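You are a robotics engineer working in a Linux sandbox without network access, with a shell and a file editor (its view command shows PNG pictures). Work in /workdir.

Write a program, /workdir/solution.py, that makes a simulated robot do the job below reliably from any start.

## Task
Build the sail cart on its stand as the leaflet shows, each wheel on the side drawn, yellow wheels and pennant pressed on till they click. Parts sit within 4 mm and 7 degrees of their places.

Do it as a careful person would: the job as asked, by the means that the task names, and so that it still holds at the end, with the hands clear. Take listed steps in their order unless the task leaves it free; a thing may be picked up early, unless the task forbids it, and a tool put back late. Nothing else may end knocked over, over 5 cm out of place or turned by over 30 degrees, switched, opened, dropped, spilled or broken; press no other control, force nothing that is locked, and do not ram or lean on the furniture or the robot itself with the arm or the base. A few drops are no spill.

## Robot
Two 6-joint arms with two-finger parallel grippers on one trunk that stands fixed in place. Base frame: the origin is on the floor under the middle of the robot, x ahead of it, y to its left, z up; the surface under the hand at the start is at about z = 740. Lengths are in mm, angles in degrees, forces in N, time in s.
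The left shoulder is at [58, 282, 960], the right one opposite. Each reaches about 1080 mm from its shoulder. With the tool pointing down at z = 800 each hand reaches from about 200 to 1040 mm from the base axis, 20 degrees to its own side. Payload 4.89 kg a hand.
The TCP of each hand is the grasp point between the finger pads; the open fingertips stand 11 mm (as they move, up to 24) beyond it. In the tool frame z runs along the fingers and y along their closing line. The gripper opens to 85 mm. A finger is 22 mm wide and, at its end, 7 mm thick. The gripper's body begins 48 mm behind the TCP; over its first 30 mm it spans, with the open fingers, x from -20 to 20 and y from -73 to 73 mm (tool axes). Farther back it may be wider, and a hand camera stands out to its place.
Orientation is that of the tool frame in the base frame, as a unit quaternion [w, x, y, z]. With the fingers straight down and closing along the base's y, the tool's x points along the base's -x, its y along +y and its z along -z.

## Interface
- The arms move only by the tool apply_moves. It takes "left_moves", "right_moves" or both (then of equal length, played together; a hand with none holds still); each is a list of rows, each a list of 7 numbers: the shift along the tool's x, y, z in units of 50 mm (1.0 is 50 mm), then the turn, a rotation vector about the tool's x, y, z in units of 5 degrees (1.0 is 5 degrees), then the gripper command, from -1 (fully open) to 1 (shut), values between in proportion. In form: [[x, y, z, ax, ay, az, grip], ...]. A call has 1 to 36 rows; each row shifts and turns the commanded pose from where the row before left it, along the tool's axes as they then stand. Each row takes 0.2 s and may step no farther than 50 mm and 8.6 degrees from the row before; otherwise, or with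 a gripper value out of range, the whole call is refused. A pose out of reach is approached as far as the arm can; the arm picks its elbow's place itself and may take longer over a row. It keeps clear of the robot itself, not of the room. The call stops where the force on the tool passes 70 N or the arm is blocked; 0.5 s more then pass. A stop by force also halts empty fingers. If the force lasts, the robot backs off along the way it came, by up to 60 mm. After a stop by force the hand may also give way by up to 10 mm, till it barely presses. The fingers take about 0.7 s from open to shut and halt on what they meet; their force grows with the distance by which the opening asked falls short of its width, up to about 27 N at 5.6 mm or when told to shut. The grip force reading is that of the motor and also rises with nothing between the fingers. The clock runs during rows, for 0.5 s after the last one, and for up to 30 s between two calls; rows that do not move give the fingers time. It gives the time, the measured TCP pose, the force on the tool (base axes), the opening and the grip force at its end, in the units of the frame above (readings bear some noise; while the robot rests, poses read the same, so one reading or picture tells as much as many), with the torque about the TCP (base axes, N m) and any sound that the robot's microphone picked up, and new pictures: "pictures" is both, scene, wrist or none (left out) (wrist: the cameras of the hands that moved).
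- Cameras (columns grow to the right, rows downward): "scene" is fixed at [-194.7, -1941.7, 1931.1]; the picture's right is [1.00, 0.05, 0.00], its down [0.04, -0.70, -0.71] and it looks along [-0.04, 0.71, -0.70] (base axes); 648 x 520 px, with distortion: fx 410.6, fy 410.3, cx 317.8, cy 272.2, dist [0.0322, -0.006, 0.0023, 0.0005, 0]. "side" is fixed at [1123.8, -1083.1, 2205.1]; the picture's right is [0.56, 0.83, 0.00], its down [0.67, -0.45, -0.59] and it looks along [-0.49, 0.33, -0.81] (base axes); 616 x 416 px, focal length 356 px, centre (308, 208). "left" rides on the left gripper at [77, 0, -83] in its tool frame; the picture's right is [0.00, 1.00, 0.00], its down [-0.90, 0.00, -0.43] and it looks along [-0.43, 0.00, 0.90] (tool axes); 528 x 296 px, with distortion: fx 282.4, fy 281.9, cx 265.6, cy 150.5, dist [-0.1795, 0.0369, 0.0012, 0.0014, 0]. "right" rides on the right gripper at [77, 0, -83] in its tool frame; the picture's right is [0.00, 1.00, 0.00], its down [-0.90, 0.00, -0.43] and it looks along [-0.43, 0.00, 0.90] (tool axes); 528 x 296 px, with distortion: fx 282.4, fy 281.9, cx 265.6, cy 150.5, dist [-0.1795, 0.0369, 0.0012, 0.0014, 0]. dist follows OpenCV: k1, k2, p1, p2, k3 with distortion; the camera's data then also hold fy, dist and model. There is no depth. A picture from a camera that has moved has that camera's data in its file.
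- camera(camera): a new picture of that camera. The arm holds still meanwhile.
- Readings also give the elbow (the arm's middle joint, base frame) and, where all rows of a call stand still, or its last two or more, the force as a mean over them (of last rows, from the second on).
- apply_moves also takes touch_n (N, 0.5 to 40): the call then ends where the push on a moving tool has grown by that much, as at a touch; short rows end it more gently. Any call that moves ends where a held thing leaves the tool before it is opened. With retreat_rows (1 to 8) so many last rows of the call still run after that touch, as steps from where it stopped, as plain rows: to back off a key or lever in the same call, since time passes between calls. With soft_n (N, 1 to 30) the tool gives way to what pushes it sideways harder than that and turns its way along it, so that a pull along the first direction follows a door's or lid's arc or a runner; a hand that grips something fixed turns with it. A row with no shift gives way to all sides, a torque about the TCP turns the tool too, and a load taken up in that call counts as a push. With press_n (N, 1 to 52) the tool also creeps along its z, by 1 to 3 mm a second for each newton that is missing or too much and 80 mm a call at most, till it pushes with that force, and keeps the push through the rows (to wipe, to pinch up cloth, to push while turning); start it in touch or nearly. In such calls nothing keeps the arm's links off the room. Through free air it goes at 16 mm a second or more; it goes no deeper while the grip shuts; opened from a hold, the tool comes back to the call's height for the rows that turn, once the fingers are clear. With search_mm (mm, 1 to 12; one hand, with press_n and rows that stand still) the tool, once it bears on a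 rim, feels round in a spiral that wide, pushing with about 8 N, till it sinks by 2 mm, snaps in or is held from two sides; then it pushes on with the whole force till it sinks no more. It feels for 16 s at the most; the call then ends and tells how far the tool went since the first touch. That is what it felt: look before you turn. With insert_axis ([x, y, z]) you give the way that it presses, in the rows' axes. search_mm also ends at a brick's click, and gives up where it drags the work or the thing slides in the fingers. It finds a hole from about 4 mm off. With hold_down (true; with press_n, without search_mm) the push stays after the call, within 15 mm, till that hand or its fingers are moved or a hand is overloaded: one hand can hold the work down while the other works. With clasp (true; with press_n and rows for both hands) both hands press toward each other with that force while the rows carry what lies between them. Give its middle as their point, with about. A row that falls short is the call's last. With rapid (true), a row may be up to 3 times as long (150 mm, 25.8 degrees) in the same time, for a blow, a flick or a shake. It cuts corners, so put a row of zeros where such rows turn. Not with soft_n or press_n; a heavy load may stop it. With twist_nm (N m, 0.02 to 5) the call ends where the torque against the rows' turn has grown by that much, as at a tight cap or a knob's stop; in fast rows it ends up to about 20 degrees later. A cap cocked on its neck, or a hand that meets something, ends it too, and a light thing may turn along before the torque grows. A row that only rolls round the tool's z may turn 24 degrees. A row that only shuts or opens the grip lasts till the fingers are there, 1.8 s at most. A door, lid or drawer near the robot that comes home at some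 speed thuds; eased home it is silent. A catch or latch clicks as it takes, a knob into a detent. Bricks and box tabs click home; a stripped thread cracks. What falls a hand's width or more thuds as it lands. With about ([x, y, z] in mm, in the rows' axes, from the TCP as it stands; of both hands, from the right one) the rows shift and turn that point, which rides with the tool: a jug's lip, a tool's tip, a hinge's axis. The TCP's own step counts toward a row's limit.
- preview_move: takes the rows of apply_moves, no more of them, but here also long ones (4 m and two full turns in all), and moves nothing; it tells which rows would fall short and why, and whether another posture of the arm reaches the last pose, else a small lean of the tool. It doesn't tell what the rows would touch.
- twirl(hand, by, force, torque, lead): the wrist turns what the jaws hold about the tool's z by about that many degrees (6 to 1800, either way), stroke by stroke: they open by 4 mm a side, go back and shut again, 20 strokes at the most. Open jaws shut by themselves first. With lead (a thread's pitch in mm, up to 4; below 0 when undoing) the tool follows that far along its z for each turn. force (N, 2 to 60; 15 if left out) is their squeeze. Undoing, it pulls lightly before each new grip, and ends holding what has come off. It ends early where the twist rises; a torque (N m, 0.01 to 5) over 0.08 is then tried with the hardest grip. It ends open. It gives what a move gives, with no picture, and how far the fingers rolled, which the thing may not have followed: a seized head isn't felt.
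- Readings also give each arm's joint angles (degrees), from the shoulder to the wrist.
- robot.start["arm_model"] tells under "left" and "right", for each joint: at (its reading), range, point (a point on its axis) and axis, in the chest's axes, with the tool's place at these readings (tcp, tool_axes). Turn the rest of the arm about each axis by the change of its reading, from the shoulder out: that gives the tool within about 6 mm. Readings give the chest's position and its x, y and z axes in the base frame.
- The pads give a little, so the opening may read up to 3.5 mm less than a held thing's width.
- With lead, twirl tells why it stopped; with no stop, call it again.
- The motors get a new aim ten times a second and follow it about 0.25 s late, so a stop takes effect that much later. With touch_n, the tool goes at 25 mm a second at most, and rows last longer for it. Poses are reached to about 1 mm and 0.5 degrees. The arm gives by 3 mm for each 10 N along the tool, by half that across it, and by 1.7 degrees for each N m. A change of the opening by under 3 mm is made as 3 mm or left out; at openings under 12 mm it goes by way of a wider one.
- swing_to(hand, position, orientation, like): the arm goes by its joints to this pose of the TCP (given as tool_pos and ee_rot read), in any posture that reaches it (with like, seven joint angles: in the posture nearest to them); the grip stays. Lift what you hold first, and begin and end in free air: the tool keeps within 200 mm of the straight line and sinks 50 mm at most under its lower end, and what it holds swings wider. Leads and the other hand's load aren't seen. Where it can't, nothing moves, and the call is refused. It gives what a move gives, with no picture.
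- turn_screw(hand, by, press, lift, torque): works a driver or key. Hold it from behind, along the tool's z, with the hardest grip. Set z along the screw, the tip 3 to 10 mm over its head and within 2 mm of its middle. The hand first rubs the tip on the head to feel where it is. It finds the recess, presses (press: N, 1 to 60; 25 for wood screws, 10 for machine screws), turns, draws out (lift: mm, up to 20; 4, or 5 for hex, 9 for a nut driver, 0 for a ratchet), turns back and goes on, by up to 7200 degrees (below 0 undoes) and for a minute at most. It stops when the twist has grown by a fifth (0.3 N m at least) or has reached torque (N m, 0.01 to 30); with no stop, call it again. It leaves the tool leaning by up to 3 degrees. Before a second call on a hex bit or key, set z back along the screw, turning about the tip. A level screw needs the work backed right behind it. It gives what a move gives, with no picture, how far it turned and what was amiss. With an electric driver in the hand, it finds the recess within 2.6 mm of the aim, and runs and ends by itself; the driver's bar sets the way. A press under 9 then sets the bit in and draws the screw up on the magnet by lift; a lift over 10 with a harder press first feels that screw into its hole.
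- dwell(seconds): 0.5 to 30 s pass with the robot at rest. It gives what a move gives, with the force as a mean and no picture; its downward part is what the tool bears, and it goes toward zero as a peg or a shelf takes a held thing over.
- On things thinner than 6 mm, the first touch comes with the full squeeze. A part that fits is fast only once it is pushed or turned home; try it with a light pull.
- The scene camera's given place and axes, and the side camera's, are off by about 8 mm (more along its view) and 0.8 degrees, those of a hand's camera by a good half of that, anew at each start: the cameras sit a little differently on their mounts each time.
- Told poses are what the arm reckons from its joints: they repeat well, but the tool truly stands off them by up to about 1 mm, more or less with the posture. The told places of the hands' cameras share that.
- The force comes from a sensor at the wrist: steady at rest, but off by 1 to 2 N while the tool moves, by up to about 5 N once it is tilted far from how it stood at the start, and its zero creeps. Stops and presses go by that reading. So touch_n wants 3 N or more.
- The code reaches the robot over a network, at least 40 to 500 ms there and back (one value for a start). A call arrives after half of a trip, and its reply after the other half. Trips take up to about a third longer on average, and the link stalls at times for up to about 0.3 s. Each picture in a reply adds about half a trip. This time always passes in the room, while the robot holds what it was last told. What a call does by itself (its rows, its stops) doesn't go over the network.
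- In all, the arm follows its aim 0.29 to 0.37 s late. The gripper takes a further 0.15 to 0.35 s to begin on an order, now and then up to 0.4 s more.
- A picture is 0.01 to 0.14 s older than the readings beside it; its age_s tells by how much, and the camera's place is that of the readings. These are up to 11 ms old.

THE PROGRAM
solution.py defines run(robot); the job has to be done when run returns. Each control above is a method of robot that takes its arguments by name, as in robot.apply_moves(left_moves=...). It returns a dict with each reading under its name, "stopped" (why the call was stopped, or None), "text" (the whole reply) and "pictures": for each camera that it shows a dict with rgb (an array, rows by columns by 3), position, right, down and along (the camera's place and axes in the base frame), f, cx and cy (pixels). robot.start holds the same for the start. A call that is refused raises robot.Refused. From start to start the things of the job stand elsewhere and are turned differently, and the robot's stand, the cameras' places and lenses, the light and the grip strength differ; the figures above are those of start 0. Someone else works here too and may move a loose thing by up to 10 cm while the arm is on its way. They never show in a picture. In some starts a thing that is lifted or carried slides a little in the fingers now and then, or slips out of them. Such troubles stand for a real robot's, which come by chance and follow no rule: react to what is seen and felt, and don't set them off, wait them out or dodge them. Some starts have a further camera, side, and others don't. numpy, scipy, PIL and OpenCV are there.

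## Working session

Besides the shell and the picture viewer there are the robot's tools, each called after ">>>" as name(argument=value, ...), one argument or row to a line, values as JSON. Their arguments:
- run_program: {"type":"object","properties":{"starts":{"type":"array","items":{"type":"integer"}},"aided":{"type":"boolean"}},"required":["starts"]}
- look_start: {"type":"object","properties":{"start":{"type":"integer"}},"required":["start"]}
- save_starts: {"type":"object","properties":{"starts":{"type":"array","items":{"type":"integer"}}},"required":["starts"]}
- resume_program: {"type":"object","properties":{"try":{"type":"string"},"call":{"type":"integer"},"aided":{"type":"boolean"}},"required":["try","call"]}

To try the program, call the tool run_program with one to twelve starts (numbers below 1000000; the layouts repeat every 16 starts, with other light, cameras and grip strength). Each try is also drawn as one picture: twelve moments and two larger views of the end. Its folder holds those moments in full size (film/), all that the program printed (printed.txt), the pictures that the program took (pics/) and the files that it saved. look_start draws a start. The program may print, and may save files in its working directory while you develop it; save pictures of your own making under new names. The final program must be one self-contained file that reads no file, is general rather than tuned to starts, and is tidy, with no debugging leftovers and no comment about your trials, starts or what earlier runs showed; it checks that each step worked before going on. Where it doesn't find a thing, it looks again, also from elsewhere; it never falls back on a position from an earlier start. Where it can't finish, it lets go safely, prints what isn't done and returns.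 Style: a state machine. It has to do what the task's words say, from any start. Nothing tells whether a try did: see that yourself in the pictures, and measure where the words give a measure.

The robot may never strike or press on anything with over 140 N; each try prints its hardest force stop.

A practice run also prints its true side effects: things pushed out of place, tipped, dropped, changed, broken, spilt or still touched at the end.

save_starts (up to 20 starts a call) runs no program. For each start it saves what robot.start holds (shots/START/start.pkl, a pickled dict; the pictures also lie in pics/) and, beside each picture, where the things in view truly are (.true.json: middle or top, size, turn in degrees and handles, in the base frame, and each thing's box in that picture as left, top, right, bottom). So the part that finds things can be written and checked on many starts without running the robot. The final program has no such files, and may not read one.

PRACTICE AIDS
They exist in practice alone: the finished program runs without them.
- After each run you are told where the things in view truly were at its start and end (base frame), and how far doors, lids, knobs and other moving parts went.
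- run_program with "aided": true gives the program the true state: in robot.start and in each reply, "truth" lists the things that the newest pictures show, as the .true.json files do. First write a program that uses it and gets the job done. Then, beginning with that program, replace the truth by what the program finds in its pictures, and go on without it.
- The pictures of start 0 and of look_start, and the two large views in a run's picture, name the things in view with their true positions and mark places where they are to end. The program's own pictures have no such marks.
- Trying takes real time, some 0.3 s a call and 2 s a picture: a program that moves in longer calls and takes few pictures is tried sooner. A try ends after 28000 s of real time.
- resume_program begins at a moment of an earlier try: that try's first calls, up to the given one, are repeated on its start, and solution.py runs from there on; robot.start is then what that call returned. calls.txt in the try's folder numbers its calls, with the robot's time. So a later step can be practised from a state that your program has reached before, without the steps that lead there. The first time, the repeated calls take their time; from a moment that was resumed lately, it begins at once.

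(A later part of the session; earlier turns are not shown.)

```bash
cd /workdir; cat src/2_models.py src/5_world.py
```

```text
# ---------------------------------------------------------------- the hand, the board and the parts

TABLE_Z, BOARD_Z, DECK_Z = 740., 751., 799.
CAMERA = pose((77, 0, -83), turn(Y, -25.5) @ turn(Z, 90))
DOWN = turn(Y, 180)
ACROSS = turn(X, -90)


def fingertip(opening):
    """How far the fingertips stand beyond the TCP."""
    return np.sqrt(57.3 ** 2 - (opening / 2 - 5.1) ** 2) - 32.8


def link(half_width, radius, *joints):
    return np.vstack([ring(radius, 0, 8)[:, [2, 0, 1]] + (x, y, z) for y, z in joints for x in (-half_width, half_width)])


@lru_cache(None)
def pads(opening):
    h, t = opening / 2, fingertip(opening)
    return Shape([Solid(box((-11, 11), (s * h, s * (h + 6.7)), (t - 37.5, t))) for s in (-1, 1)])


@lru_cache(None)
def knuckles(opening):
    h, t = opening / 2, fingertip(opening)
    crank = np.radians(34) - np.arcsin((h - 5.1) / 57.3)
    drive = (30.6 + 31.7 * np.cos(crank), 31.7 * np.sin(crank) - 83.5)
    pieces = [(box((-7.5, 7.5), (h + 6.7, h + 13.5), (t - 40, t - 4)), 3.),
              (link(14, 6.5, (h + 7.7, t - 45), (h + 25.6, t - 50.8), drive, (30.6, -83.5)), 6.),
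              (link(19.5, 6, (h + 7.7, t - 45), (13.2, -77.5)), 6.)]
    return Shape([Solid(points * (1, s, 1), grain=grain) for points, grain in pieces for s in (-1, 1)])


HOUSING = [Solid(np.vstack([box((-20, 20), (-20, 20), [-48]), box((-20, 20), (-43, 43), (-72, -95))]), grain=6.),
           Solid(lathe(12, (39, -82), (40, -200)), grain=12.),
           Solid(box((-57, -35), (-20, 20), (-123, -82)), grain=8.),
           Solid(apply(CAMERA, box((-18, 18), (-14, 14), (-33, -4))), grain=6.),
           Solid(link(6, 6, (35, -124), (78, -104))[:, [1, 0, 2]], grain=8.)]


@lru_cache(None)
def gripper(opening):
    return Shape(pads(opening).solids + knuckles(opening).solids + HOUSING)


def spread(width, room=7):
    """The opening with which the fingers go round a thing of this width."""
    return int(max(round(width + 2 * room), 16))


# The cart's frame lies in the middle of the deck's top, x towards the nose, y to the yellow wheels' side.
AXLE_X, AXLE_Z, SEAT_X, NOSE_X, MAST_X, MAST_Z = (60., -60.), -18., -50., 68., 18., -10.
DECK = Solid(box((-90, 90), (-22, 22), (-12, 0)), 'wood')
SOCKET = Solid(box((6, 30), (-12, 12), (0, 12)), 'brown')
TUBES = [Solid(lathe(20, (6.5, -28), (6.5, 28)) @ ACROSS.T + (x, 0, AXLE_Z), 'teal') for x in AXLE_X]
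CHASSIS = Shape([DECK, SOCKET, *TUBES],
                [(rectangle((13.75, 22.25), (-4.25, 4.25), 12), Z), (rectangle((-60.3, -39.7), (-5.25, 5.25), 0), Z),
                 (rectangle((62.75, 73.25), (-10.3, 10.3), 0), Z)])
STAND = Shape([Solid(box((-40, 40), (-30, 30), (-48, -7)), 'wood')])
CHASSIS_ON_STAND = Shape(CHASSIS.solids + STAND.solids, CHASSIS.rims)
BOARD = Shape([Solid(box((-420, 420), (-170, 170), (-59, -48)))])
TABLE = Shape([Solid(box((-640, 640), (-210, 600), (-100, -59)))])
HOLDERS = Shape([Solid(box((173, 207), (-94, -66), (-48, -38)), 'wood'), Solid(box((256, 284), (-97, -63), (-48, -38)), 'wood'),
                 Solid(box((177, 203), (87, 113), (-48, -27)), 'wood')])
PINS = Shape([Solid(box((x - r, x + r), (y - r, y + r), (-48, top)), 'wood')
              for x, y, r, top in [(355, -80, 2.5, -41), (-297, 30, 2.5, -41), (-350, 30, 2.5, -41), (310, 70, 4, -20)]])
LABEL = Shape([Solid(box((-57, 57), (-168, -145), (-49, -47.9)), 'white')])
LEAFLET = Shape([Solid(np.vstack([box((-350, 350), (190, 450), [-59]), box((-350, 350), (300, 370), [210])]))])
WALL = Shape([Solid(box((-760, -635), (-900, 600), (-100, 700)))])


Grasp = namedtuple('Grasp', 'tool width opening cost fit_cost family')


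class Kind:
    """A kind of part: its shape, the colour to find it by, how it goes in, and where it may be gripped.

    It goes in by travel along its own z, and mouth is the point that meets its partner first. A site is (middle of
    the contact, closing axis, width, cost to carry by, cost to fit by, holds), and a hold is (how far the contact
    is behind the fingertips, how far off the pads' middle, cost).
    """

    def __init__(self, name, shape, colour, travel=0., mouth=0., sites=(), turns=1):
        self.name, self.shape, self.colour, self.sites, self.is_round = name, shape, colour, sites, turns > 4
        self.travel, self.mouth = travel, mouth * Z
        self.spins = pose(rotation=turn(Z, np.arange(turns) * 360 / turns))
        self.colours = sorted({solid.colour for solid in shape.solids} - {None})
        self.points = shape.cloud[::len(shape.cloud) // 30]
        self.centre = np.average([s.points.mean(0) for s in shape.solids], 0, [s.volume for s in shape.solids])

    @cached_property
    def rests(self):
        """The directions, in the part's frame, that can point up while it lies still; upright comes first."""
        hull, ups = Solid(self.shape.points), [Z]
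        heights = hull.heights(self.centre)
        for plane, height in sorted(zip(hull.planes, heights), key=lambda face: -face[1]):
            up = -plane[:3]
            up = np.array([np.hypot(*up[:2]), 0, up[2]]) if self.is_round else up
            if hull.heights(self.centre - plane[:3] * height).max() < 0.3 and angle(ups, up).min() > 14:
                ups.append(up)
        return np.array(ups)

    @cached_property
    def grasps(self):
        """The ways to grip the part, leaving out those that differ only by one of its spins."""
        found = []
        for site, (middle, closing, width, carry_cost, fit_cost, holds) in enumerate(self.sites):
            closing = unit(closing)
            first = unit(np.cross(closing, X if abs(closing[1]) > 0.5 else Y))
            for y in (closing,) if len(self.spins) > 1 and not closing[2] else (closing, -closing):
                for z in turn(y, np.arange(0, 360, 15)) @ first:
                    x = np.cross(y, z)
                    for depth, offset, cost in holds:
                        for side in {offset, -offset}:
                            G = pose(middle - z * (fingertip(width) - depth) - x * side, np.c_[x, y, z])
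                            cloud = apply(inv(G), self.shape.cloud)
                            if (gripper(round(width + 3.4)).gaps(cloud, 2).min() > 1.2 and all(
                                    gripper(spread(width)).gaps(cloud + Z * back, 3).min() > 2 for back in (0, 15, 30))):
                                found.append(Grasp(G, round(width), spread(width), carry_cost + cost, fit_cost, (site, depth, offset)))
        return found


def sail_panels():
    x = np.array([-9.4, -0.3, 5.5, 8.5, 8.5, 5.5, -0.3, -9.4])
    low, high = np.linspace(-62.3, 62.3, 8), np.linspace(-44.1, 44.1, 8)
    return [Solid(np.array([[x[k] - t, y[k], z] for k in (i, i + 1) for t in (0, 1.2) for y, z in ((low, 3.5), (high, 100.3))]),
                  'blue' if i % 2 else None) for i in range(7)]


NEVER, AWKWARD = np.inf, 4.
RIM_HOLDS, END_HOLDS, DEEP_HOLD = [(4.5, 0, 0.4), (9, 0, 0), (4.5, 6, 0.8)], [(3, 0, 0), (7, 8.5, 0), (5, 8.5, 0.3)], [(12, 0, 0)]
CART = Kind('chassis', CHASSIS_ON_STAND, 'wood')
AXLE = Kind('axle', Shape([Solid(lathe(36, (25.8, 0.2), (25.8, 12.4)), 'red'), Solid(lathe(20, (6.8, 12.4), (6.8, 25)), 'red'),
                           Solid(lathe(12, (2.5, 25), (2.5, 104)), 'wood')]), 'red', 78.5, 104,
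            [((0, 0, 6.3), Y, 52, 0, 0, RIM_HOLDS), *[((0, 0, z), Y, 5, cost, NEVER, DEEP_HOLD) for z, cost in ((48, 0), (68, 0), (88, 0.5))]], 24)
BEAD = Kind('bead', Shape([Solid(lathe(20, (6.9, 0.4), (6.9, 11.6)), 'white')], [(ring(2.8, 0.4, 12), -Z), (ring(2.8, 11.6, 12), Z)]),
            'white', -22, 0,
            [((0, 0, 6), Y, 14, 0, 0, [(4.5, 0, 0.2), (8, 0, 0), (4.5, 6, 0.6)]), *[((0, 0, z), Y, 14, 0.5, 0, END_HOLDS) for z in (2.5, 9.5)],
             *[((0, 0, 6), (0, y, z), width, AWKWARD, NEVER, [(2, 7, 0)]) for y, z, width in ((0, 1, 12), (1, 2, 16), (1, -2, 16), (2, 1, 17), (2, -1, 17))]], 24)
WHEEL = Kind('yellow wheel', Shape([Solid(lathe(36, (25.9, 0.3), (25.9, 12.7)), 'yellow')], [(ring(2.85, 0.3, 12), -Z)]), 'yellow', -9.5, 0,
             [((0, 0, 6.5), Y, 52, 0, 0, RIM_HOLDS), ((17, 0, 6.5), Z, 13, 0.1, NEVER, [(7, 0, 0)])], 24)
SEAT = Kind('seat', Shape([Solid(box((-18, 18), (-17, 17), (0, 11.7)), 'green'), Solid(box((-10, 10), (-5, 5), (-8.7, 0)), 'green'),
                           Solid(np.vstack([box((-17.7, -10.9), (-17, 17), [11.7]), box((-24, -17.4), (-17, 17), [38])]), 'green')]),
            'green', -9, -9,
            [((-3, 0, 7), Y, 34, 0, 0, [(4.5, 0, 0), (9, 0, 0)]), ((-18.3, 0, 28), (0.97, 0, 0.24), 6.5, 0.6, 0.3, [(8, 0, 0)]),
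             ((-17.5, 0, 26), Y, 34, 1.2, 0.3, [(6, 0, 0)]), ((8, 0, 1.5), Z, 20.5, 1.5, NEVER, [(6, 0, 0)])])
NOSE = Kind('nose', Shape([Solid(np.vstack([box((-16, 7.8), (-19, 19), (0, 18)), box([34.2], (-5, 5), (0, 4.7))]), 'purple'),
                           Solid(box((-4.9, 4.9), (-10, 10), (-9, 0)), 'purple')]), 'purple', -9, -9,
            [((-3, 0, 9), Y, 38, 0, 0, [(6, 0, 0), (11, 0, 0.1)]), ((0, 0, 4.5), Z, 27, 1, NEVER, [(8, 0, 0)]),
             ((9.1, 0, 2.5), X, 50, 3, NEVER, [(5, 0, 0)]), ((0, 0, -5), Y, 20, 1.5, NEVER, [(3, 0, 0), (8, 8, 0)]),
             *[((-4, 0, 9), (0, 38, z), 42, AWKWARD, NEVER, [(6, 0, 0)]) for z in (-18, 18)]])
MAST = Kind('mast', Shape([Solid(np.vstack([box((-4, 4), (-4, 4), (0, 166.5)), box((-3, 3), (-3, 3), [169.8])]), 'timber'),
                           Solid(box((-8, 8), (-8, 8), (36, 47)), 'timber'), Solid(lathe(12, (1.95, 169.8), (1.95, 178)), 'timber')]),
            'timber', MAST_Z - 12, 0,
            [((0, 0, z), Y, 8, cost, 0, [*DEEP_HOLD, (4, 0, 1.5)]) for z, cost in ((16, 1), (70, 0), (105, 0), (150, 0.2))], 4)
SAIL = Kind('sail', Shape([Solid(box((-7.5, 7.5), (-7.5, 7.5), (0, 120)), 'wood'), *sail_panels()],
                          [(rectangle((-4.4, 4.4), (-4.4, 4.4), 120), Z), (rectangle((-4.4, 4.4), (-4.4, 4.4), 0), -Z)]), 'blue', -131, 0,
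            [((0, 0, 112), Y, 15, 0, 0, [(9, 0, 0), (6, 4, 0.3), (12, 4, 0.1)]), ((0, 0, 112), X, 15, 0.3, 0, [(9, 0, 0), (6, 4, 0.3)]),
             *[((-3, 0, z), Y, 15, 1, 0, [(5, 0, 0)]) for z in (30, 70)]])
PENNANT = Kind('pennant', Shape([Solid(lathe(20, (6.9, 0), (6.9, 17), (3.8, 20)), 'orange'),
                                 Solid(np.array([[x, y, z] for y in (-1, 1) for x, z in ((6, 3.5), (6, 18), (32.5, 11))], float), 'orange')],
                                [(ring(2.3, 0, 12), -Z)]), 'orange', -8, 0,
               [((0, 0, 10), Z, 20, 0.5, NEVER, [(4, 0, 0), (4, 5, 0.1)]),
                ((0, 0, 10), Y, 14, 0, 0, [(6, 0, 0), (6, 4.5, 0.2)]), ((15, 0, 11), Y, 2, 0.4, 0, [(5.5, 0, 0), (8, 5.5, 0)])])
HOMES = {SAIL: pose((310, 70, -48), turn(Z, -90)), MAST: pose((190, 100, -48))}
PRESSES = [Grasp(pose(rotation=turn(axis, slant)) @ pose(np.sign(slant) * np.array(edge) - fingertip(0) * Z), 0, 0, 0.5 * (abs(slant) > 50), 0, slant)
           for axis, edge, slants in [(Y, (11, 0, 0), (0, -30, 30, -45, 45, -60, 60, -75, 75, -90, 90)),
                                      *[(X, (x, -6.7, 0), (-90, 90, -60, 60)) for x in (-9, 9)]] for slant in slants]
BEAD.spins = np.vstack([BEAD.spins, BEAD.spins @ pose((0, 0, 12), DOWN)])


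# ---------------------------------------------------------------- what is where, and the ways between

class Trouble(Exception):
    """A step went otherwise than planned; the state machine looks again and goes on from there."""


class Part:
    """A part, with its goal in the cart's frame and the part that it goes on, if any.

    Its place is in the frame of its carrier: the room, a hand or the cart.
    """

    def __init__(self, kind, goal, base=None):
        self.kind, self.goal, self.base = kind, goal, base
        self.carrier = self.place = self.last_seen = self.grasp = None
        self.clicked = self.done = False

    @property
    def pose(self):
        return self.place if self.carrier is None or self.place is None else self.carrier.pose @ self.place

    @property
    def centre(self):
        return apply(self.pose, self.kind.centre)

    @property
    def points(self):
        return apply(self.pose, self.kind.points)

    def put(self, T, carrier=None):
        self.carrier, self.place = carrier, T if carrier is None else inv(carrier.pose) @ T
        self.last_seen = self.centre

    def lose(self):
        self.last_seen = self.last_seen if self.place is None else self.centre
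        self.carrier = self.place = None


class Hand:
    """A hand: its measured pose, the pose and the grip it was last told, its camera, and where it backs off to in trouble."""

    def __init__(self, name, reading):
        self.name, self.camera, self.order, self.refuge = name, Camera(), -1., None
        self.home = pose((340, 400 * SIDE[name], 1200), DOWN)
        self.read(reading)
        self.aim = self.pose

    def read(self, reading):
        w, *xyz = reading[self.name + '_ee_rot']
        self.pose = pose(reading[self.name + '_tool_pos'] + self.camera.offset, Rotation.from_quat([*xyz, w]).as_matrix())
        self.opening, self.force = reading[self.name + '_opening'], np.array(reading[self.name + '_wrist_force'])

    def rows(self, poses):
        """The rows of apply_moves that lead through these poses."""
        steps = untwist(inv(np.array([self.aim, *poses[:-1]])) @ np.array(poses)) / (50, 50, 50, 5, 5, 5)
        return [[*step, self.order] for step in steps.tolist()]

    @property
    def shape(self):
        return gripper(round(np.clip(self.opening, 0, 85)))


class Cart:
    """The chassis, which lies loose on its stand, and the stand's own pose."""

    def __init__(self, T):
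        self.kind, self.pose, self.stand = CART, T, T

    @property
    def creep(self):
        """How far the chassis has slid forward on the stand."""
        return (inv(self.stand) @ self.pose)[0, 3]


def line(A, B, count):
    """Poses from just after A to B, moving and turning evenly."""
    s = np.linspace(0, 1, count + 1)[1:]
    return pose(A[:3, 3] + np.outer(s, B[:3, 3] - A[:3, 3]), A[:3, :3] @ turn(rotvec(A[:3, :3].T @ B[:3, :3]), s))


def leg(hand, A, B, stride):
    """Rows from A to B, straight in position; a wide turn goes the way that the joints would take it."""
    joints = joints_for(hand.name, np.stack([A, B]))
    length, swing = norm(B[:3, 3] - A[:3, 3]), norm(rotvec(A[:3, :3].T @ B[:3, :3]))
    count = int(max(length / stride, swing / 7, np.abs(joints[1] - joints[0]).max() / 9)) + 1
    poses = line(A, B, count)
    while swing > 30 or abs(joints[1, 5] - joints[0, 5]) > 150:
        poses = line(A, B, count)
        poses[:-1, :3, :3] = arm_at(hand.name, np.linspace(*joints, count + 1)[1:-1])[0][:, :3, :3]
        if norm(untwist(inv(np.vstack([[A], poses[:-1]])) @ poses)[:, 3:]).max() < 8:
            break
        count += 2
    return poses


def upright(T, axis):
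    """A pose's rotation, tilted so that its z lies along the axis."""
    return turn_onto(T[:3, 2], axis) @ T[:3, :3]


def alike(kind, T, reference):
    """Of the poses in which a kind looks as it does at T, the one turned least from the reference."""
    options = T @ kind.spins
    T = options[np.einsum('nij,ij->n', options[:, :3, :3], reference[:3, :3]).argmax()]
    return pose(T[:3, 3], upright(reference, T[:3, 2])) if kind.is_round else T


def level(T):
    """A pose of the chassis, laid flat on the stand."""
    return pose((*T[:2, 3], DECK_Z), turn(Z, rotvec(T[:3, :3])[2]))


def moved(T, shift):
    return pose(T[..., :3, 3] + shift, T[..., :3, :3])


def backed(T, distance):
    """Tool poses drawn back along the fingers."""
    return T @ pose(np.multiply.outer(distance, -Z))


def detours(hand, start, goal):
    """Yields lists of poses to go by on the way from the start to the goal, the lowest and simplest first."""
    def raised(T, rise):
        return moved(T, Z * max(min(start[2, 3], goal[2, 3]) + rise - T[2, 3], 0))

    yield []
    for rise in 25, 60, 100, 150, 210, 280:
        yield [raised(start, rise), raised(goal, rise)]
    out, back_in = [T if np.isinf(strain(hand.name, backed(T, 40))) else backed(T, 40) for T in (start, goal)]
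    for rise in 0, 60, 150, 260:
        A, B = raised(out, rise), raised(back_in, rise)
        half = leg(hand, A, B, 20)
        for shift in (0, 0, 80), (-120, 0, 30), (-60, 130 * SIDE[hand.name], 60), (-220, 100 * SIDE[hand.name], 120):
            yield [out, A, moved(half[len(half) // 2], shift), B, back_in]
        for middle in pose(A[:3, 3], B[:3, :3]), pose(B[:3, 3], A[:3, :3]), hand.home:
            yield [A, middle, B]
    chance = np.random.default_rng(0)
    for _ in range(25):
        A, B = [moved(T, chance.normal((-30, 0, 40), 50)) for T in (out, back_in)]
        if np.isfinite(strain(hand.name, np.stack([A, B]))).all():
            yield [out, A, B, back_in]


UNSEEN = Shape([Solid(box((-640, 640), (-210, 300), (-59, 64)))])
SIGHTS = np.array([turn(Z, around) @ turn(X, 180 - tilt) @ turn(Z, roll) for tilt in (0, 18, 33, 47, 60, 72, 82)
                   for around in np.arange(0, 360, 18 if tilt else 360) for roll in np.arange(0, 360, 24)])


class World:
    """The hands, the cart and the parts; tells what is in the way and plans paths and views."""

    def __init__(self, start):
        self.hands = self.left, self.right = [Hand(name, start) for name in SIDE]
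        self.cart, self.surveyed, self.setbacks, self.leeway = None, False, 0, 0.
        axles, mast = [Part(AXLE, pose((x, -53.5, AXLE_Z), ACROSS)) for x in AXLE_X], Part(MAST, pose((MAST_X, 0, MAST_Z)))
        self.parts = axles + [Part(kind, axle.goal @ pose(z * Z), axle) for kind, z in ((BEAD, 82), (WHEEL, 94.5)) for axle in axles]
        self.parts += [Part(SEAT, pose((SEAT_X, 0, 0))), Part(NOSE, pose((NOSE_X, 0, 0))), mast]
        self.parts += [Part(kind, mast.goal @ pose(z * Z), mast) for kind, z in ((SAIL, 48.2), (PENNANT, 169.5))]

    def target(self, part):
        """Where a part belongs, given where the cart and the part that it goes on now are."""
        if not part.base or part.base.carrier is not self.cart:
            return self.cart.pose @ part.goal
        T = part.base.pose @ inv(part.base.goal) @ part.goal
        if part.kind is BEAD:
            T = moved(T, T[:3, 2] * self.misfit(part.base)[0])
        if part.kind is not SAIL:
            T[:3, :3] = upright(self.cart.pose @ part.goal, T[:3, 2])
        return T

    def misfit(self, part):
        """How far a part is short of its target, how far beside the way to it, and by how much it is turned."""
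        target = self.target(part)
        error = untwist(inv(target) @ alike(part.kind, part.pose, target))
        return -error[2] * np.sign(part.kind.travel), norm(error[:2]), norm(error[3:])

    def whim(self, shape):
        """Small random costs that grow with the setbacks, so that a plan that failed is not made again and again."""
        return 0.5 * min(self.setbacks, 4) * np.random.default_rng(self.setbacks).random(shape)

    def other(self, hand):
        return self.right if hand is self.left else self.left

    def held(self, hand):
        return next((part for part in self.parts if part.carrier is hand), None)

    def loose(self):
        return [part for part in self.parts if part.carrier is None and part.place is not None]

    def things(self, *but):
        """The bodies that stand on the board, save the given parts (or the cart)."""
        found = [(shape, self.cart.stand) for shape in (HOLDERS, PINS, STAND, LABEL)]
        found += [(CHASSIS, self.cart.pose)] * (self.cart not in but)
        return found + [(part.kind.shape, part.pose) for part in self.parts if part.place is not None and part not in but]

    def obstacles(self, *but):
        """The things and the room; the leaflet may stand anywhere in its shape, which gives way to a part that lies there."""
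        room = [(shape, self.cart.stand) for shape in [BOARD, TABLE, WALL] + [UNSEEN] * (not self.surveyed)]
        homes = [(part.kind.shape, self.cart.stand @ HOMES[part.kind]) for part in self.parts if part.kind in HOMES and part.last_seen is None]
        return room + [(LEAFLET, self.cart.stand @ pose(self.leeway * Y))] + homes + self.things(*but)

    def floors(self, place):
        """The heights of what a part near this place may rest on."""
        offset = np.abs(apply(inv(self.cart.stand), place))[:2]
        inside, by_deck = np.min((420, 170) - offset), (offset < (130, 70)).all()
        return [BOARD_Z] * int(inside > -20) + [TABLE_Z] * int(inside < 20) + [DECK_Z] * int(by_deck)

    def grounded(self, kind, T):
        """The pose of a loose part, brought onto the floor that it all but rests on."""
        gap = min(apply(T, kind.shape.points)[:, 2].min() - self.floors(T[:3, 3]), key=abs)
        return moved(T, Z * (np.clip(gap, -0.3, 0.4) - gap)) if abs(gap) < 2.5 else T

    def room(self, hand, poses, shape, bodies, load=None, beside=()):
        """The least gap at each tool pose between the bodies and the gripper, its arm and its load, given as (shape, grip).

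        beside lists where the other arm's gripper stands, as (shape, pose). The arms keep well clear of each other.
        """
        least = np.where(np.isfinite(strain(hand.name, poses)), 6., -9.)
        balls, radii = arm_balls(hand.name, poses)
        least = np.minimum(least, (gaps(balls, bodies, 80) - radii).min(1) - 6)
        for other in beside:
            theirs, their_radii = arm_balls(OTHER[hand.name], other[1])
            least = np.minimum(least, (norm(balls[:, :, None] - theirs) - radii[:, None] - their_radii).min((1, 2)) - 33)
            least = np.minimum(least, (gaps(balls, [other], 100) - radii).min(1) - 18)
            least = np.minimum(least, (gaps(apply(inv(poses), theirs), [(shape, np.eye(4))], 100) - their_radii).min(1) - 18)
        for mover, offset in [(shape, np.eye(4))] + [load] * bool(load):
            left = least > -3
            least[left] = np.minimum(least[left], clearance(mover, poses[left] @ offset, [*bodies, *beside]))
        return least

    def can_follow(self, hand, path):
        return True

    def room_now(self, hand, poses):
        """The gaps for a hand as it is, with its load, and with the other arm where it stands."""
        part, other = self.held(hand), self.other(hand)
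        return self.room(hand, poses, hand.shape, self.obstacles(part), part and (part.kind.shape, part.place), [(other.shape, other.pose)])

    def route(self, hand, goal, berth=5.):
        """Rows that take the hand to the goal, as low as may be, keeping this far from things; None if there is no way."""
        start, stride = hand.aim, 30 if self.held(hand) else 45
        ends, known = self.room_now(hand, np.stack([start, goal])), {}
        if ends[1] < 0:
            return None

        def free(poses):
            """Near its ends a path may be as tight as they are."""
            away = np.stack([norm(poses[:, :3, 3] - T[:3, 3]) + norm(rotvec(T[:3, :3].T @ poses[:, :3, :3])) for T in (start, goal)], 1)
            return (self.room_now(hand, poses) > np.minimum((ends + 0.06 * away).min(1) - 0.7, berth)).all()

        def rows(A, B):
            key = A.tobytes() + B.tobytes()
            if key not in known:
                poses = leg(hand, A, B, stride)
                fine = np.vstack([line(a, b, 4) for a, b in zip([A, *poses], poses)])
                smooth = np.abs(np.diff(joints_for(hand.name, fine), axis=0)).max() < 10
                known[key] = [*poses, B] if smooth and free(poses) and free(fine) else None
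            return known[key]

        ways = ([(A, B) for A, B in zip([start, *way], [*way, goal]) if not np.allclose(A, B)] for way in detours(hand, start, goal))
        paths = ([T for A, B in legs for T in rows(A, B)] for legs in ways if all(rows(A, B) for A, B in legs))
        return next((path for path in islice(paths, 4) if self.can_follow(hand, path)), None)

    def way_to_view(self, hand, points, subjects, wish, distances):
        """Rows to a pose from which the hand's camera sees the points; wish gives camera poses their cost."""
        mount, target = hand.camera.mount.value, (points.min(0) + points.max(0)) / 2
        views = np.vstack([pose(target - SIGHTS[:, :, 2] * distance, SIGHTS @ turn(X, -7)) for distance in distances])
        tools = views @ inv(mount)
        travel = np.abs(joints_for(hand.name, tools) - joints_for(hand.name, hand.aim))
        cost = wish(views) + strain(hand.name, tools) + travel @ (1, 1, 1, 1, 1, 0.5) / 500 + self.whim(len(views))
        other = self.other(hand)
        bodies = [*self.things(*subjects), (other.shape, other.pose)]
        own = [(hand.shape, np.eye(4))] + [(part.kind.shape, part.place) for part in self.parts if part.carrier is hand]
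        order = np.argsort(cost)[:np.isfinite(cost).sum()]
        blocked, ranked = {}, []
        for batch in np.array_split(order, len(order) // 100 + 1):
            if ranked and len(batch) and cost[batch[0]] > min(ranked)[0] and len(ranked) > 8:
                break
            for i in batch[self.room_now(hand, tools[batch]) > 5] if len(batch) else ():
                key = views[i, :3, 3].round().tobytes()
                if key not in blocked:
                    blocked[key] = hidden(views[i, :3, 3], points, bodies)
                local = apply(inv(views[i]), points)
                unseen = blocked[key] | (np.abs(local[:, :2]) > local[:, 2:] * (0.95, 0.5)).any(1)
                unseen |= hidden(mount[:3, 3], apply(mount, local), own)
                ranked.append((cost[i] + 6 * unseen.mean(), i))
        for berth in 5, 1.5:
            for _, i in sorted(ranked)[:8]:
                path = self.route(hand, tools[i], berth)
                if path is not None:
                    return path


def novelty(target, pictures, axis=None):
    """A wish for views that tell most about the target's place (across the axis) beyond what the pictures tell."""
    def evidence(eyes):
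        sight = unit(target - eyes)
        return (np.eye(3) - sight[..., None] * sight[..., None, :]) * (170 / norm(target - eyes))[..., None, None] ** 2

    def wish(views):
        eyes = views[:, :3, 3]
        repeats = sum(3 * np.exp(-(angle(eyes - target, picture.eye - target) / 20) ** 2) for picture in pictures)
        return 2 * np.log(np.trace(matters @ inv(known + evidence(eyes)), axis1=1, axis2=2)) + repeats

    known = sum((evidence(picture.eye) for picture in pictures), 0.08 * np.eye(3))
    matters = np.eye(3) if axis is None else np.eye(3) - 0.9 * np.outer(axis, axis)
    return wish
```

```bash
cd /workdir; cat src/4_vision.py
```

```text
# ---------------------------------------------------------------- pictures, and fitting the models to them

BOARD_RGB = np.array([92., 103., 112.])
HUES = {'red': (358, 12, 0.33), 'orange': (21, 10, 0.28), 'brown': (16, 11, 0.25), 'wood': (41, 14, 0.13),
        'timber': (29, 23, 0.17), 'yellow': (50, 8, 0.55), 'green': (132, 22, 0.25), 'teal': (172, 16, 0.35),
        'blue': (219, 14, 0.42), 'purple': (266, 20, 0.25)}
CANVAS = np.array([660, 372])
FREE, RESTING = (15, 15, 15, 20, 20, 20), (15, 15, 0.8, 1.5, 1.5, 20)


class Unknown:
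    """A pose to be estimated: a guess, changed by three shifts and three turns in a frame, each with a spread."""

    def __init__(self, guess, spread, frame=None):
        self.frame = guess if frame is None else frame
        self.rest, self.spread, self.change = inv(self.frame) @ guess, np.array(spread, float), np.zeros(6)

    @property
    def value(self):
        return self.frame @ twist(self.change) @ self.rest


class Camera:
    """What is learnt about a hand's camera: how it sits on the hand, its colour cast, and how far off its arm reckons."""

    def __init__(self):
        self.mount, self.gain, self.offset = Unknown(CAMERA, (6, 6, 6, 1, 1, 1)), None, np.zeros(3)


class Picture:
    """A hand camera's picture, freed of distortion. hands lists the grippers as they stood, as (shape, pose)."""

    def __init__(self, data, camera, hands):
        self.camera, self.hands, self.masks = camera, hands, {}
        axes = Rotation.from_matrix(np.array([data['right'], data['down'], data['along']]).T).as_matrix()
        self.tool = pose(data['position'] + camera.offset, axes) @ inv(CAMERA)
        self.slip = Unknown(np.eye(4), (0.3, 0.3, 0.3, 0.05, 0.05, 0.05))
        self.f = data['f']
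        lens = np.array([[self.f, 0, data['cx']], [0, data.get('fy', self.f), data['cy']], [0, 0, 1]])
        ideal = np.array([[self.f, 0, CANVAS[0] / 2], [0, self.f, CANVAS[1] / 2], [0, 0, 1]])
        u, v = cv2.initUndistortRectifyMap(lens, np.array(data.get('dist', np.zeros(5))), None, ideal, CANVAS, cv2.CV_32FC1)
        height, width = data['rgb'].shape[:2]
        self.framed = (u > 1) & (u < width - 2) & (v > 1) & (v < height - 2)
        rgb = cv2.remap(data['rgb'].astype(np.float32), u, v, cv2.INTER_CUBIC, borderMode=cv2.BORDER_REPLICATE)
        if camera.gain is None:
            camera.gain = 128 / np.median(rgb[self.framed], 0)
        self.glare = rgb.max(2) > 250
        self.rgb = cv2.GaussianBlur(rgb * camera.gain.astype(np.float32), (0, 0), 0.6)

    @property
    def view(self):
        return self.tool @ self.slip.value @ self.camera.mount.value

    @property
    def eye(self):
        return self.view[:3, 3]

    def project(self, points):
        local = apply(inv(self.view), points)
        return local[..., :2] / np.maximum(local[..., 2:], 1) * self.f + CANVAS / 2

    def ray(self, pixel):
        return unit(self.view[:3, :3] @ np.append((pixel - CANVAS / 2) / self.f, 1))

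    def on_level(self, pixel, z):
        ray = self.ray(pixel)
        return self.eye + ray * (z - self.eye[2]) / min(ray[2], -0.05)

    def shows(self, points, bodies=(), margin=0.):
        """Which of the points are in the picture and hidden by neither a hand nor one of the bodies."""
        u, v = np.clip(self.project(points), 0, CANVAS - 1).astype(int).T
        framed = self.framed[v, u] & (u > 0) & (v > 0) & (u < CANVAS[0] - 1) & (v < CANVAS[1] - 1)
        return framed & ~hidden(self.eye, points, self.hands, 0.7) & ~hidden(self.eye, points, bodies, margin)

    def cover(self, bodies, chosen=lambda solid, distance: True):
        """The pixels that the bodies' chosen pieces take up."""
        mask, back = np.zeros(CANVAS[::-1], np.uint8), inv(self.view)
        for shape, T in bodies:
            for solid in shape.solids:
                local = apply(back @ T, solid.points)
                if local[:, 2].min() > 5 and chosen(solid, norm(local.mean(0))):
                    fill(mask, local[:, :2] / local[:, 2:] * self.f + CANVAS / 2, 1)
        return mask

    @cached_property
    def open(self):
        """The pixels that show the room rather than a hand."""
        return self.framed & (cv2.dilate(self.cover(self.hands), np.ones((3, 3))) == 0)

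    def likeness(self, colour, distance=None):
        """From 0 to 1, how well each pixel has the colour. White is what is lighter than all round it, in bead-sized spots."""
        spot = colour == 'white' and int(5.5 * self.f / (distance or self.eye[2] - BOARD_Z)) * 4 + 1
        if (colour, spot) not in self.masks:
            hue, saturation, value = cv2.split(cv2.cvtColor(np.maximum(self.rgb, 1), cv2.COLOR_RGB2HSV))
            if spot:
                smooth = cv2.GaussianBlur(value, (0, 0), 1.2)
                ground = np.max([cv2.morphologyEx(smooth, cv2.MORPH_OPEN, probe) for probe in probes(spot)], 0)
                level = np.maximum(1.12 * ground, (ground + cv2.dilate(value, np.ones((spot // 2,) * 2))) / 2)
                terms = [(value / level - 1) / 0.08 + 0.5, (0.17 - saturation) / 0.06 + 0.5]
            else:
                middle, tolerance, least = HUES[colour]
                terms = [(tolerance - np.abs((hue - middle + 180) % 360 - 180)) / 5 + 0.5, (saturation - least) / 0.1 + 0.5]
                if colour in ('wood', 'timber'):
                    terms = [np.maximum(np.minimum(*terms), 0.55 * self.glare), (0.6 - saturation * (colour == 'wood')) / 0.1 + 0.5]
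            self.masks[colour, spot] = np.clip(np.minimum(*terms), 0, 1).astype(np.float32)
        return self.masks[colour, spot]

    def edges(self, shape, T, bodies, reach):
        """Points on the shape's edges, the edges' normals in the picture, where they show within reach, and how clearly."""
        points, along, outward, owner = shape.visible(apply(inv(T), self.eye), 2.5 / self.f)
        points = apply(T, points)
        keep = self.shows(points, bodies, 0.2) if len(points) else np.zeros(0, bool)
        points, along, outward, owner = points[keep], along[keep] @ T[:3, :3].T, outward[keep] @ T[:3, :3].T, owner[keep]
        pixels = self.project(points)
        if not len(points):
            return points, pixels, pixels, np.zeros(0)
        tangent = unit(self.project(points + along * 0.01) - pixels)
        normal = tangent[:, ::-1] * (-1, 1)
        normal *= np.where(((self.project(points + outward * 0.01) - pixels) * normal).sum(1) < 0, -1, 1)[:, None]
        steps = np.arange(-reach - 2, reach + 2.01, 0.5)
        lines = pixels[:, None] + steps[:, None] * normal[:, None]

        def profile(image, which=slice(None)):
            maps = [(lines[which] + k * tangent[which, None]).astype(np.float32) for k in (-1, 0, 1)]
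            return sum(cv2.remap(image, m[..., 0], m[..., 1], cv2.INTER_CUBIC) for m in maps) / 3

        colours = profile(self.rgb)
        slope = norm(colours[:, 4:-2] - colours[:, 2:-4])
        score = np.sqrt(slope) * np.exp(-0.5 * (steps[3:-3] / (0.7 * reach)) ** 2)
        for i, solid in enumerate(shape.solids):
            which = (owner == i) & (norm(outward) > 0)
            if solid.colour in HUES and which.any():
                like = np.clip(profile(self.likeness(solid.colour), which), 0, 1)
                score[which] *= (0.15 + like[:, :-6]) * (1.4 - like[:, 6:])
        peaks = (slope[:, 1:-1] >= slope[:, :-2]) & (slope[:, 1:-1] > slope[:, 2:]) & (slope[:, 1:-1] > 5)
        best = (score[:, 1:-1] * peaks).argmax(1) + 1
        a, b, c = (slope[np.arange(len(best)), best + k] for k in (-1, 0, 1))
        offset = steps[best + 3] + np.clip(0.25 * (a - c) / (a - 2 * b + c - 1e-6), -0.5, 0.5)
        return points, normal, pixels + offset[:, None] * normal, np.minimum(b / 25, 1) * peaks.any(1)


def probes(size):
    """Shapes that fit into broad or long patches, but not into a spot of this size: a square, and lines twice as long."""
    ends = np.rint(size * (turn(Z, np.arange(0, 180, 18)) @ X)[:, :2]).astype(int)
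    return [np.ones((size, size))] + [cv2.line(np.zeros((2 * size + 1,) * 2, np.uint8), size - end, size + end, 1) for end in ends]


def fill(mask, corners, value):
    hull = cv2.convexHull(np.clip(corners * 16, -1e5, 1e5).astype(np.int32))
    cv2.fillConvexPoly(mask, hull, value, shift=4)


def fit(pictures, things, bodies=(), reaches=(6, 4, 2.5, 1.5, 1.5), mounts=False):
    """Fits things, given as (shape, Unknown), to the pictures' edges; gives the share of each one's edges that agree."""
    unknowns = [u for _, u in things] + [p.slip for p in pictures] + [p.camera.mount for p in pictures if mounts]
    unknowns = list(dict.fromkeys(unknowns))
    columns = {u: slice(6 * i, 6 * i + 6) for i, u in enumerate(unknowns)}
    prior = np.concatenate([u.spread for u in unknowns]) ** -2.
    for picture in pictures:
        picture.slip.change = np.zeros(6)
    for reach in reaches:
        rows, errors, trusts, agree, seen = [], [], [], np.zeros(len(things)), np.full(len(things), 1e-6)
        placed = [(shape, u.value) for shape, u in things]
        for picture in pictures:
            for i, (shape, u) in enumerate(things):
                points, normal, found, clear = picture.edges(*placed[i], [*bodies, *placed[:i], *placed[i + 1:]], reach)
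                pixels = picture.project(points)
                pull = np.stack([((picture.project(points + 0.01 * axis) - pixels) * normal).sum(1) / 0.01 for axis in (X, Y, Z)], 1)
                J = np.zeros((len(points), len(prior)))
                for v, frame, sign in [(u, u.frame, 1), (picture.slip, picture.tool, -1), (picture.camera.mount, picture.tool @ CAMERA, -1)]:
                    if v in columns:
                        lever = np.radians(np.cross(points - apply(frame, v.change[:3]), pull))
                        J[:, columns[v]] = sign * np.c_[pull @ frame[:3, :3], lever @ frame[:3, :3]]
                rows.append(J)
                errors.append(((pixels - found) * normal).sum(1))
                trusts.append(clear)
                agree[i] += np.exp(-0.5 * (errors[-1] / 0.8) ** 2) @ np.sqrt(clear)
                seen[i] += len(clear)
        J, error, trust = np.vstack(rows), np.concatenate(errors), np.concatenate(trusts)
        change, step = np.concatenate([u.change for u in unknowns]), np.zeros(len(prior))
        for scale in np.linspace(0.5, 0.2, 6) * reach:
            weight = trust / (1 + ((error + J @ step) / scale) ** 2) / max(0.6, 0.3 * reach) ** 2
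            step = -np.linalg.solve(J.T @ (J * weight[:, None]) + np.diag(prior), J.T @ (weight * error) + prior * change)
        for u in unknowns:
            u.change = u.change + step[columns[u]]
    return agree / seen


class Window:
    """A small piece of a picture round a place, with the evidence for and against a kind's colours."""

    def __init__(self, picture, kind, place, search, bodies):
        self.picture, self.kind, self.back, distance = picture, kind, inv(picture.view), norm(place - picture.eye)
        pixel = picture.project(place)
        pixels_per_mm = picture.f / distance * (1 + (norm(pixel - CANVAS / 2) / picture.f) ** 2)
        radius = (kind.shape.radius + norm(kind.centre - kind.shape.middle)) * pixels_per_mm * 1.1
        self.scale = min((12 + 5 * np.sqrt(kind.shape.radius)) / radius, 1.5)
        self.half, self.pad = int(radius * self.scale) + 2, int(search * pixels_per_mm * self.scale) + 1
        self.corner = pixel - (self.half + self.pad) / self.scale
        covered = picture.cover(bodies, lambda solid, far: far < distance or solid.colour in kind.colours)
        known = (picture.open & (covered == 0)).astype(np.float32)
        warp, size = np.c_[np.eye(2), -self.corner] * self.scale, (2 * (self.half + self.pad) + 1,) * 2
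        self.known = cv2.warpAffine(known, warp, size)
        self.evidence = np.dstack([cv2.warpAffine((2 * picture.likeness(c, distance) - 1) * known, warp, size) for c in kind.colours])

    def draw(self, T, pad):
        """The kind's colours at this pose, in a window with this much padding; white shows only where it faces up."""
        shape, size, eye = self.kind.shape, 2 * (self.half + pad) + 1, apply(inv(T), self.picture.eye)
        labels, camera = np.zeros((size, size), np.uint8), self.back @ T

        def paint(points, label):
            local = apply(camera, points)
            pixels = local[:, :2] / np.maximum(local[:, 2:], 1) * self.picture.f + CANVAS / 2
            fill(labels, (pixels - self.corner) * self.scale + pad - self.pad, label)

        for solid in sorted(shape.solids, key=lambda solid: -solid.heights(eye).max()):
            points = solid.points
            if solid.colour == 'white':
                lit = (solid.planes[:, :3] @ T[2, :3] > 0.35) & (solid.heights(eye) > 0)
                points = points[(solid.heights(points)[:, lit] > -0.01).any(1)]
            if len(points):
                paint(points, self.kind.colours.index(solid.colour) + 1 if solid.colour else 0)
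        for outline, normal in shape.rims:
            if (eye - outline[0]) @ normal > 0:
                paint(outline, 0)
        return (labels[..., None] == np.arange(1, len(self.kind.colours) + 1)).astype(np.float32)

    def slide(self, T):
        """The best overlap as the drawing slides over the window, and the ray to the part's centre there."""
        _, score, _, at = cv2.minMaxLoc(cv2.matchTemplate(self.evidence, self.draw(T, 0), cv2.TM_CCORR))
        pixel = self.picture.project(apply(T, self.kind.centre)) + (np.array(at) - self.pad) / self.scale
        return score, self.picture.ray(pixel)

    def overlap(self, T):
        """The areas where the drawing and the colours agree, that either takes up, and of the whole drawing."""
        drawn = self.draw(T, self.pad)
        halo = cv2.dilate(drawn, np.ones((9, 9))).reshape(drawn.shape) - drawn
        present = (self.evidence + self.known[..., None]) / 2
        return np.array([(drawn * present).sum(), (drawn * self.known[..., None] + halo * present).sum(), drawn.sum()])


def agreement(windows, T):
    """From 0 to 1, how well the colours bear out a pose."""
    shared, either, drawn = sum(window.overlap(T) for window in windows)
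    return shared / max(either, 0.3 * drawn, 1)


def attitudes(kind, ups):
    """Rotations with each of these directions up, turned every way."""
    yaws = np.arange(0, 360, 6 if kind.shape.radius > 80 and len(ups) < 40 else 15 if len(ups) < 40 else 24)
    return np.vstack([turn(Z, yaws[:1] if kind.is_round and abs(up[2]) > 0.99 else yaws) @ turn_onto(up, Z) for up in ups])


def all_ups(kind):
    k = np.arange(90) + 0.5
    z, around = (np.cos(np.radians(np.arange(0, 181, 4.5))), 0) if kind.is_round else (1 - k / 45, 2.39996 * k)
    return np.c_[np.sqrt(1 - z * z) * np.cos(around), np.sqrt(1 - z * z) * np.sin(around), z]


def candidates(kind, windows, place, rotations, floor, count):
    """The few poses whose colours fit best; with a floor's height, the part is taken to rest on it."""
    heights = (kind.centre - kind.shape.points) @ rotations[:, 2].T
    centres = np.tile(place, (len(rotations), 1))
    if floor is not None:
        centres[:, 2] = floor + heights.max(0)
    poses = pose(centres - rotations @ kind.centre, rotations)
    first = [windows[0].slide(T) for T in pose(place - rotations @ kind.centre, rotations)]
    scored = []
    for i in np.argsort([-score for score, _ in first])[:12 * count]:
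        level = np.diag([0.001, 0.001, 0.001 if floor is None else 3])
        A, b = level.copy(), level @ centres[i]
        for window in windows:
            ray = window.slide(pose(place - rotations[i] @ kind.centre, rotations[i]))[1]
            across = np.eye(3) - np.outer(ray, ray)
            A, b = A + across, b + across @ window.picture.eye
        poses[i, :3, 3] += np.linalg.solve(A, b) - centres[i]
        scored.append((-agreement(windows, poses[i]), i))
    chosen = []
    for _, i in sorted(scored):
        axes = slice(2, 3) if kind.is_round else slice(0, 3)
        if all(angle(rotations[i].T[axes], T[:3, :3].T[axes]).max() > 25 for T in chosen):
            chosen.append(poses[i])
    return chosen[:count]


def outline_matches(kind, pictures, T, spread, bodies, axes, count):
    """The few poses round T at which the part's edges fall on the clearest edges of the pictures."""
    frame = pose(apply(T, kind.centre), axes)
    steps = np.random.default_rng(0).normal(size=(4000, 6)) * np.array(spread) * 0.7
    changes, scores = frame @ pose(steps[:, :3], turn(steps[:, 3:], 1)) @ inv(frame), np.zeros(len(steps))
    for picture in pictures:
        points, normal, _, _ = picture.edges(kind.shape, T, bodies, 3)
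        if len(points):
            pixels = picture.project(apply(changes, points))
            a, b = (cv2.remap(picture.rgb, *np.float32(pixels + side * normal).transpose(2, 0, 1), cv2.INTER_LINEAR) for side in (-1, 1))
            scores += np.minimum(norm(a - b) / 25, 1).sum(1)
    chosen = []
    for i in np.argsort(-scores)[:200]:
        if all(norm((steps[i] - steps[k]) * (1, 1, 1, 0.1, 0.1, 0.1)) > 1.5 for k in chosen):
            chosen.append(i)
    return changes[chosen[:count]] @ T


def refine(kind, pictures, windows, T, spread, bodies, axes=np.eye(3)):
    """A pose fitted to the edges from a rough one, whose spread is given in these axes, and its merit from 0 to 1."""
    unknown = Unknown(T, spread, pose(apply(T, kind.centre), axes))
    reach = float(np.clip(round(0.2 * kind.shape.radius * pictures[0].f / norm(T[:3, 3] - pictures[0].eye)), 3, 10))
    edges = fit(pictures, [(kind.shape, unknown)], bodies, (reach, reach, min(reach, 4), 3, 2, 1.5, 1.5))[0]
    return (edges + agreement(windows, unknown.value)) / 2 if windows else edges, unknown.value


def relocate(kind, pictures, T, spread, bodies, axes=np.eye(3)):
    """The merit and the pose of a part that should be at T, but may have slid or turned; white is judged by its edges alone."""
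    place = apply(T, kind.centre)
    windows = [Window(picture, kind, place, 15, bodies) for picture in pictures if kind.colour != 'white']
    best = refine(kind, pictures, windows, T, spread, bodies, axes)
    if best[0] < 0.8:
        turns = np.vstack([[np.eye(3)], *[turn(axis, np.arange(-3.5, 4) * size) for axis, size in zip(axes.T, spread[3:])]])
        starts = candidates(kind, windows, place, turns @ T[:3, :3], None, 3) if windows else []
        for start in [*starts, *outline_matches(kind, pictures, T, spread, bodies, axes, 4 - len(starts))]:
            merit, found = refine(kind, pictures, windows, start, spread, bodies, axes)
            best = (merit, found) if merit > best[0] + 0.03 else best
    return best


def recognise(kind, pictures, place, bodies, floors, search=25):
    """The merit and the pose of a part that lies near the place, resting at one of the floors' heights or any other way."""
    best = 0, None
    for ups, level, spread in [(kind.rests, floor, RESTING) for floor in floors] + [(all_ups(kind), None, FREE)]:
        if level is None and (best[0] > 0.85 or floors and best[0] < 0.3):
            break
        windows = [Window(picture, kind, place, search, bodies) for picture in pictures]
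        for T in candidates(kind, windows, place, attitudes(kind, ups), level, 4):
            merit, T = refine(kind, pictures, windows, T, spread, bodies)
            merit += 0.02 * (level is not None) + 0.02 * (T[2, 2] > 0.7)
            sunk = floors and apply(T, kind.shape.points)[:, 2].min() < min(floors) - 4
            if merit > best[0] and not sunk:
                best = merit, T
        place = place if best[0] < 0.4 else apply(best[1], kind.centre)
    return best


def blobs(picture, colour, ignore):
    """The middle pixel, the area and the length of each patch of a colour, leaving out the pixels to ignore."""
    mask = ((picture.likeness(colour) > 0.5) & picture.open & (ignore == 0)).astype(np.uint8)
    _, _, stats, middles = cv2.connectedComponentsWithStats(cv2.morphologyEx(mask, cv2.MORPH_CLOSE, np.ones((5, 5))))
    return [(middle, area, max(w, h)) for middle, (_, _, w, h, area) in zip(middles[1:], stats[1:]) if area > 12]
```

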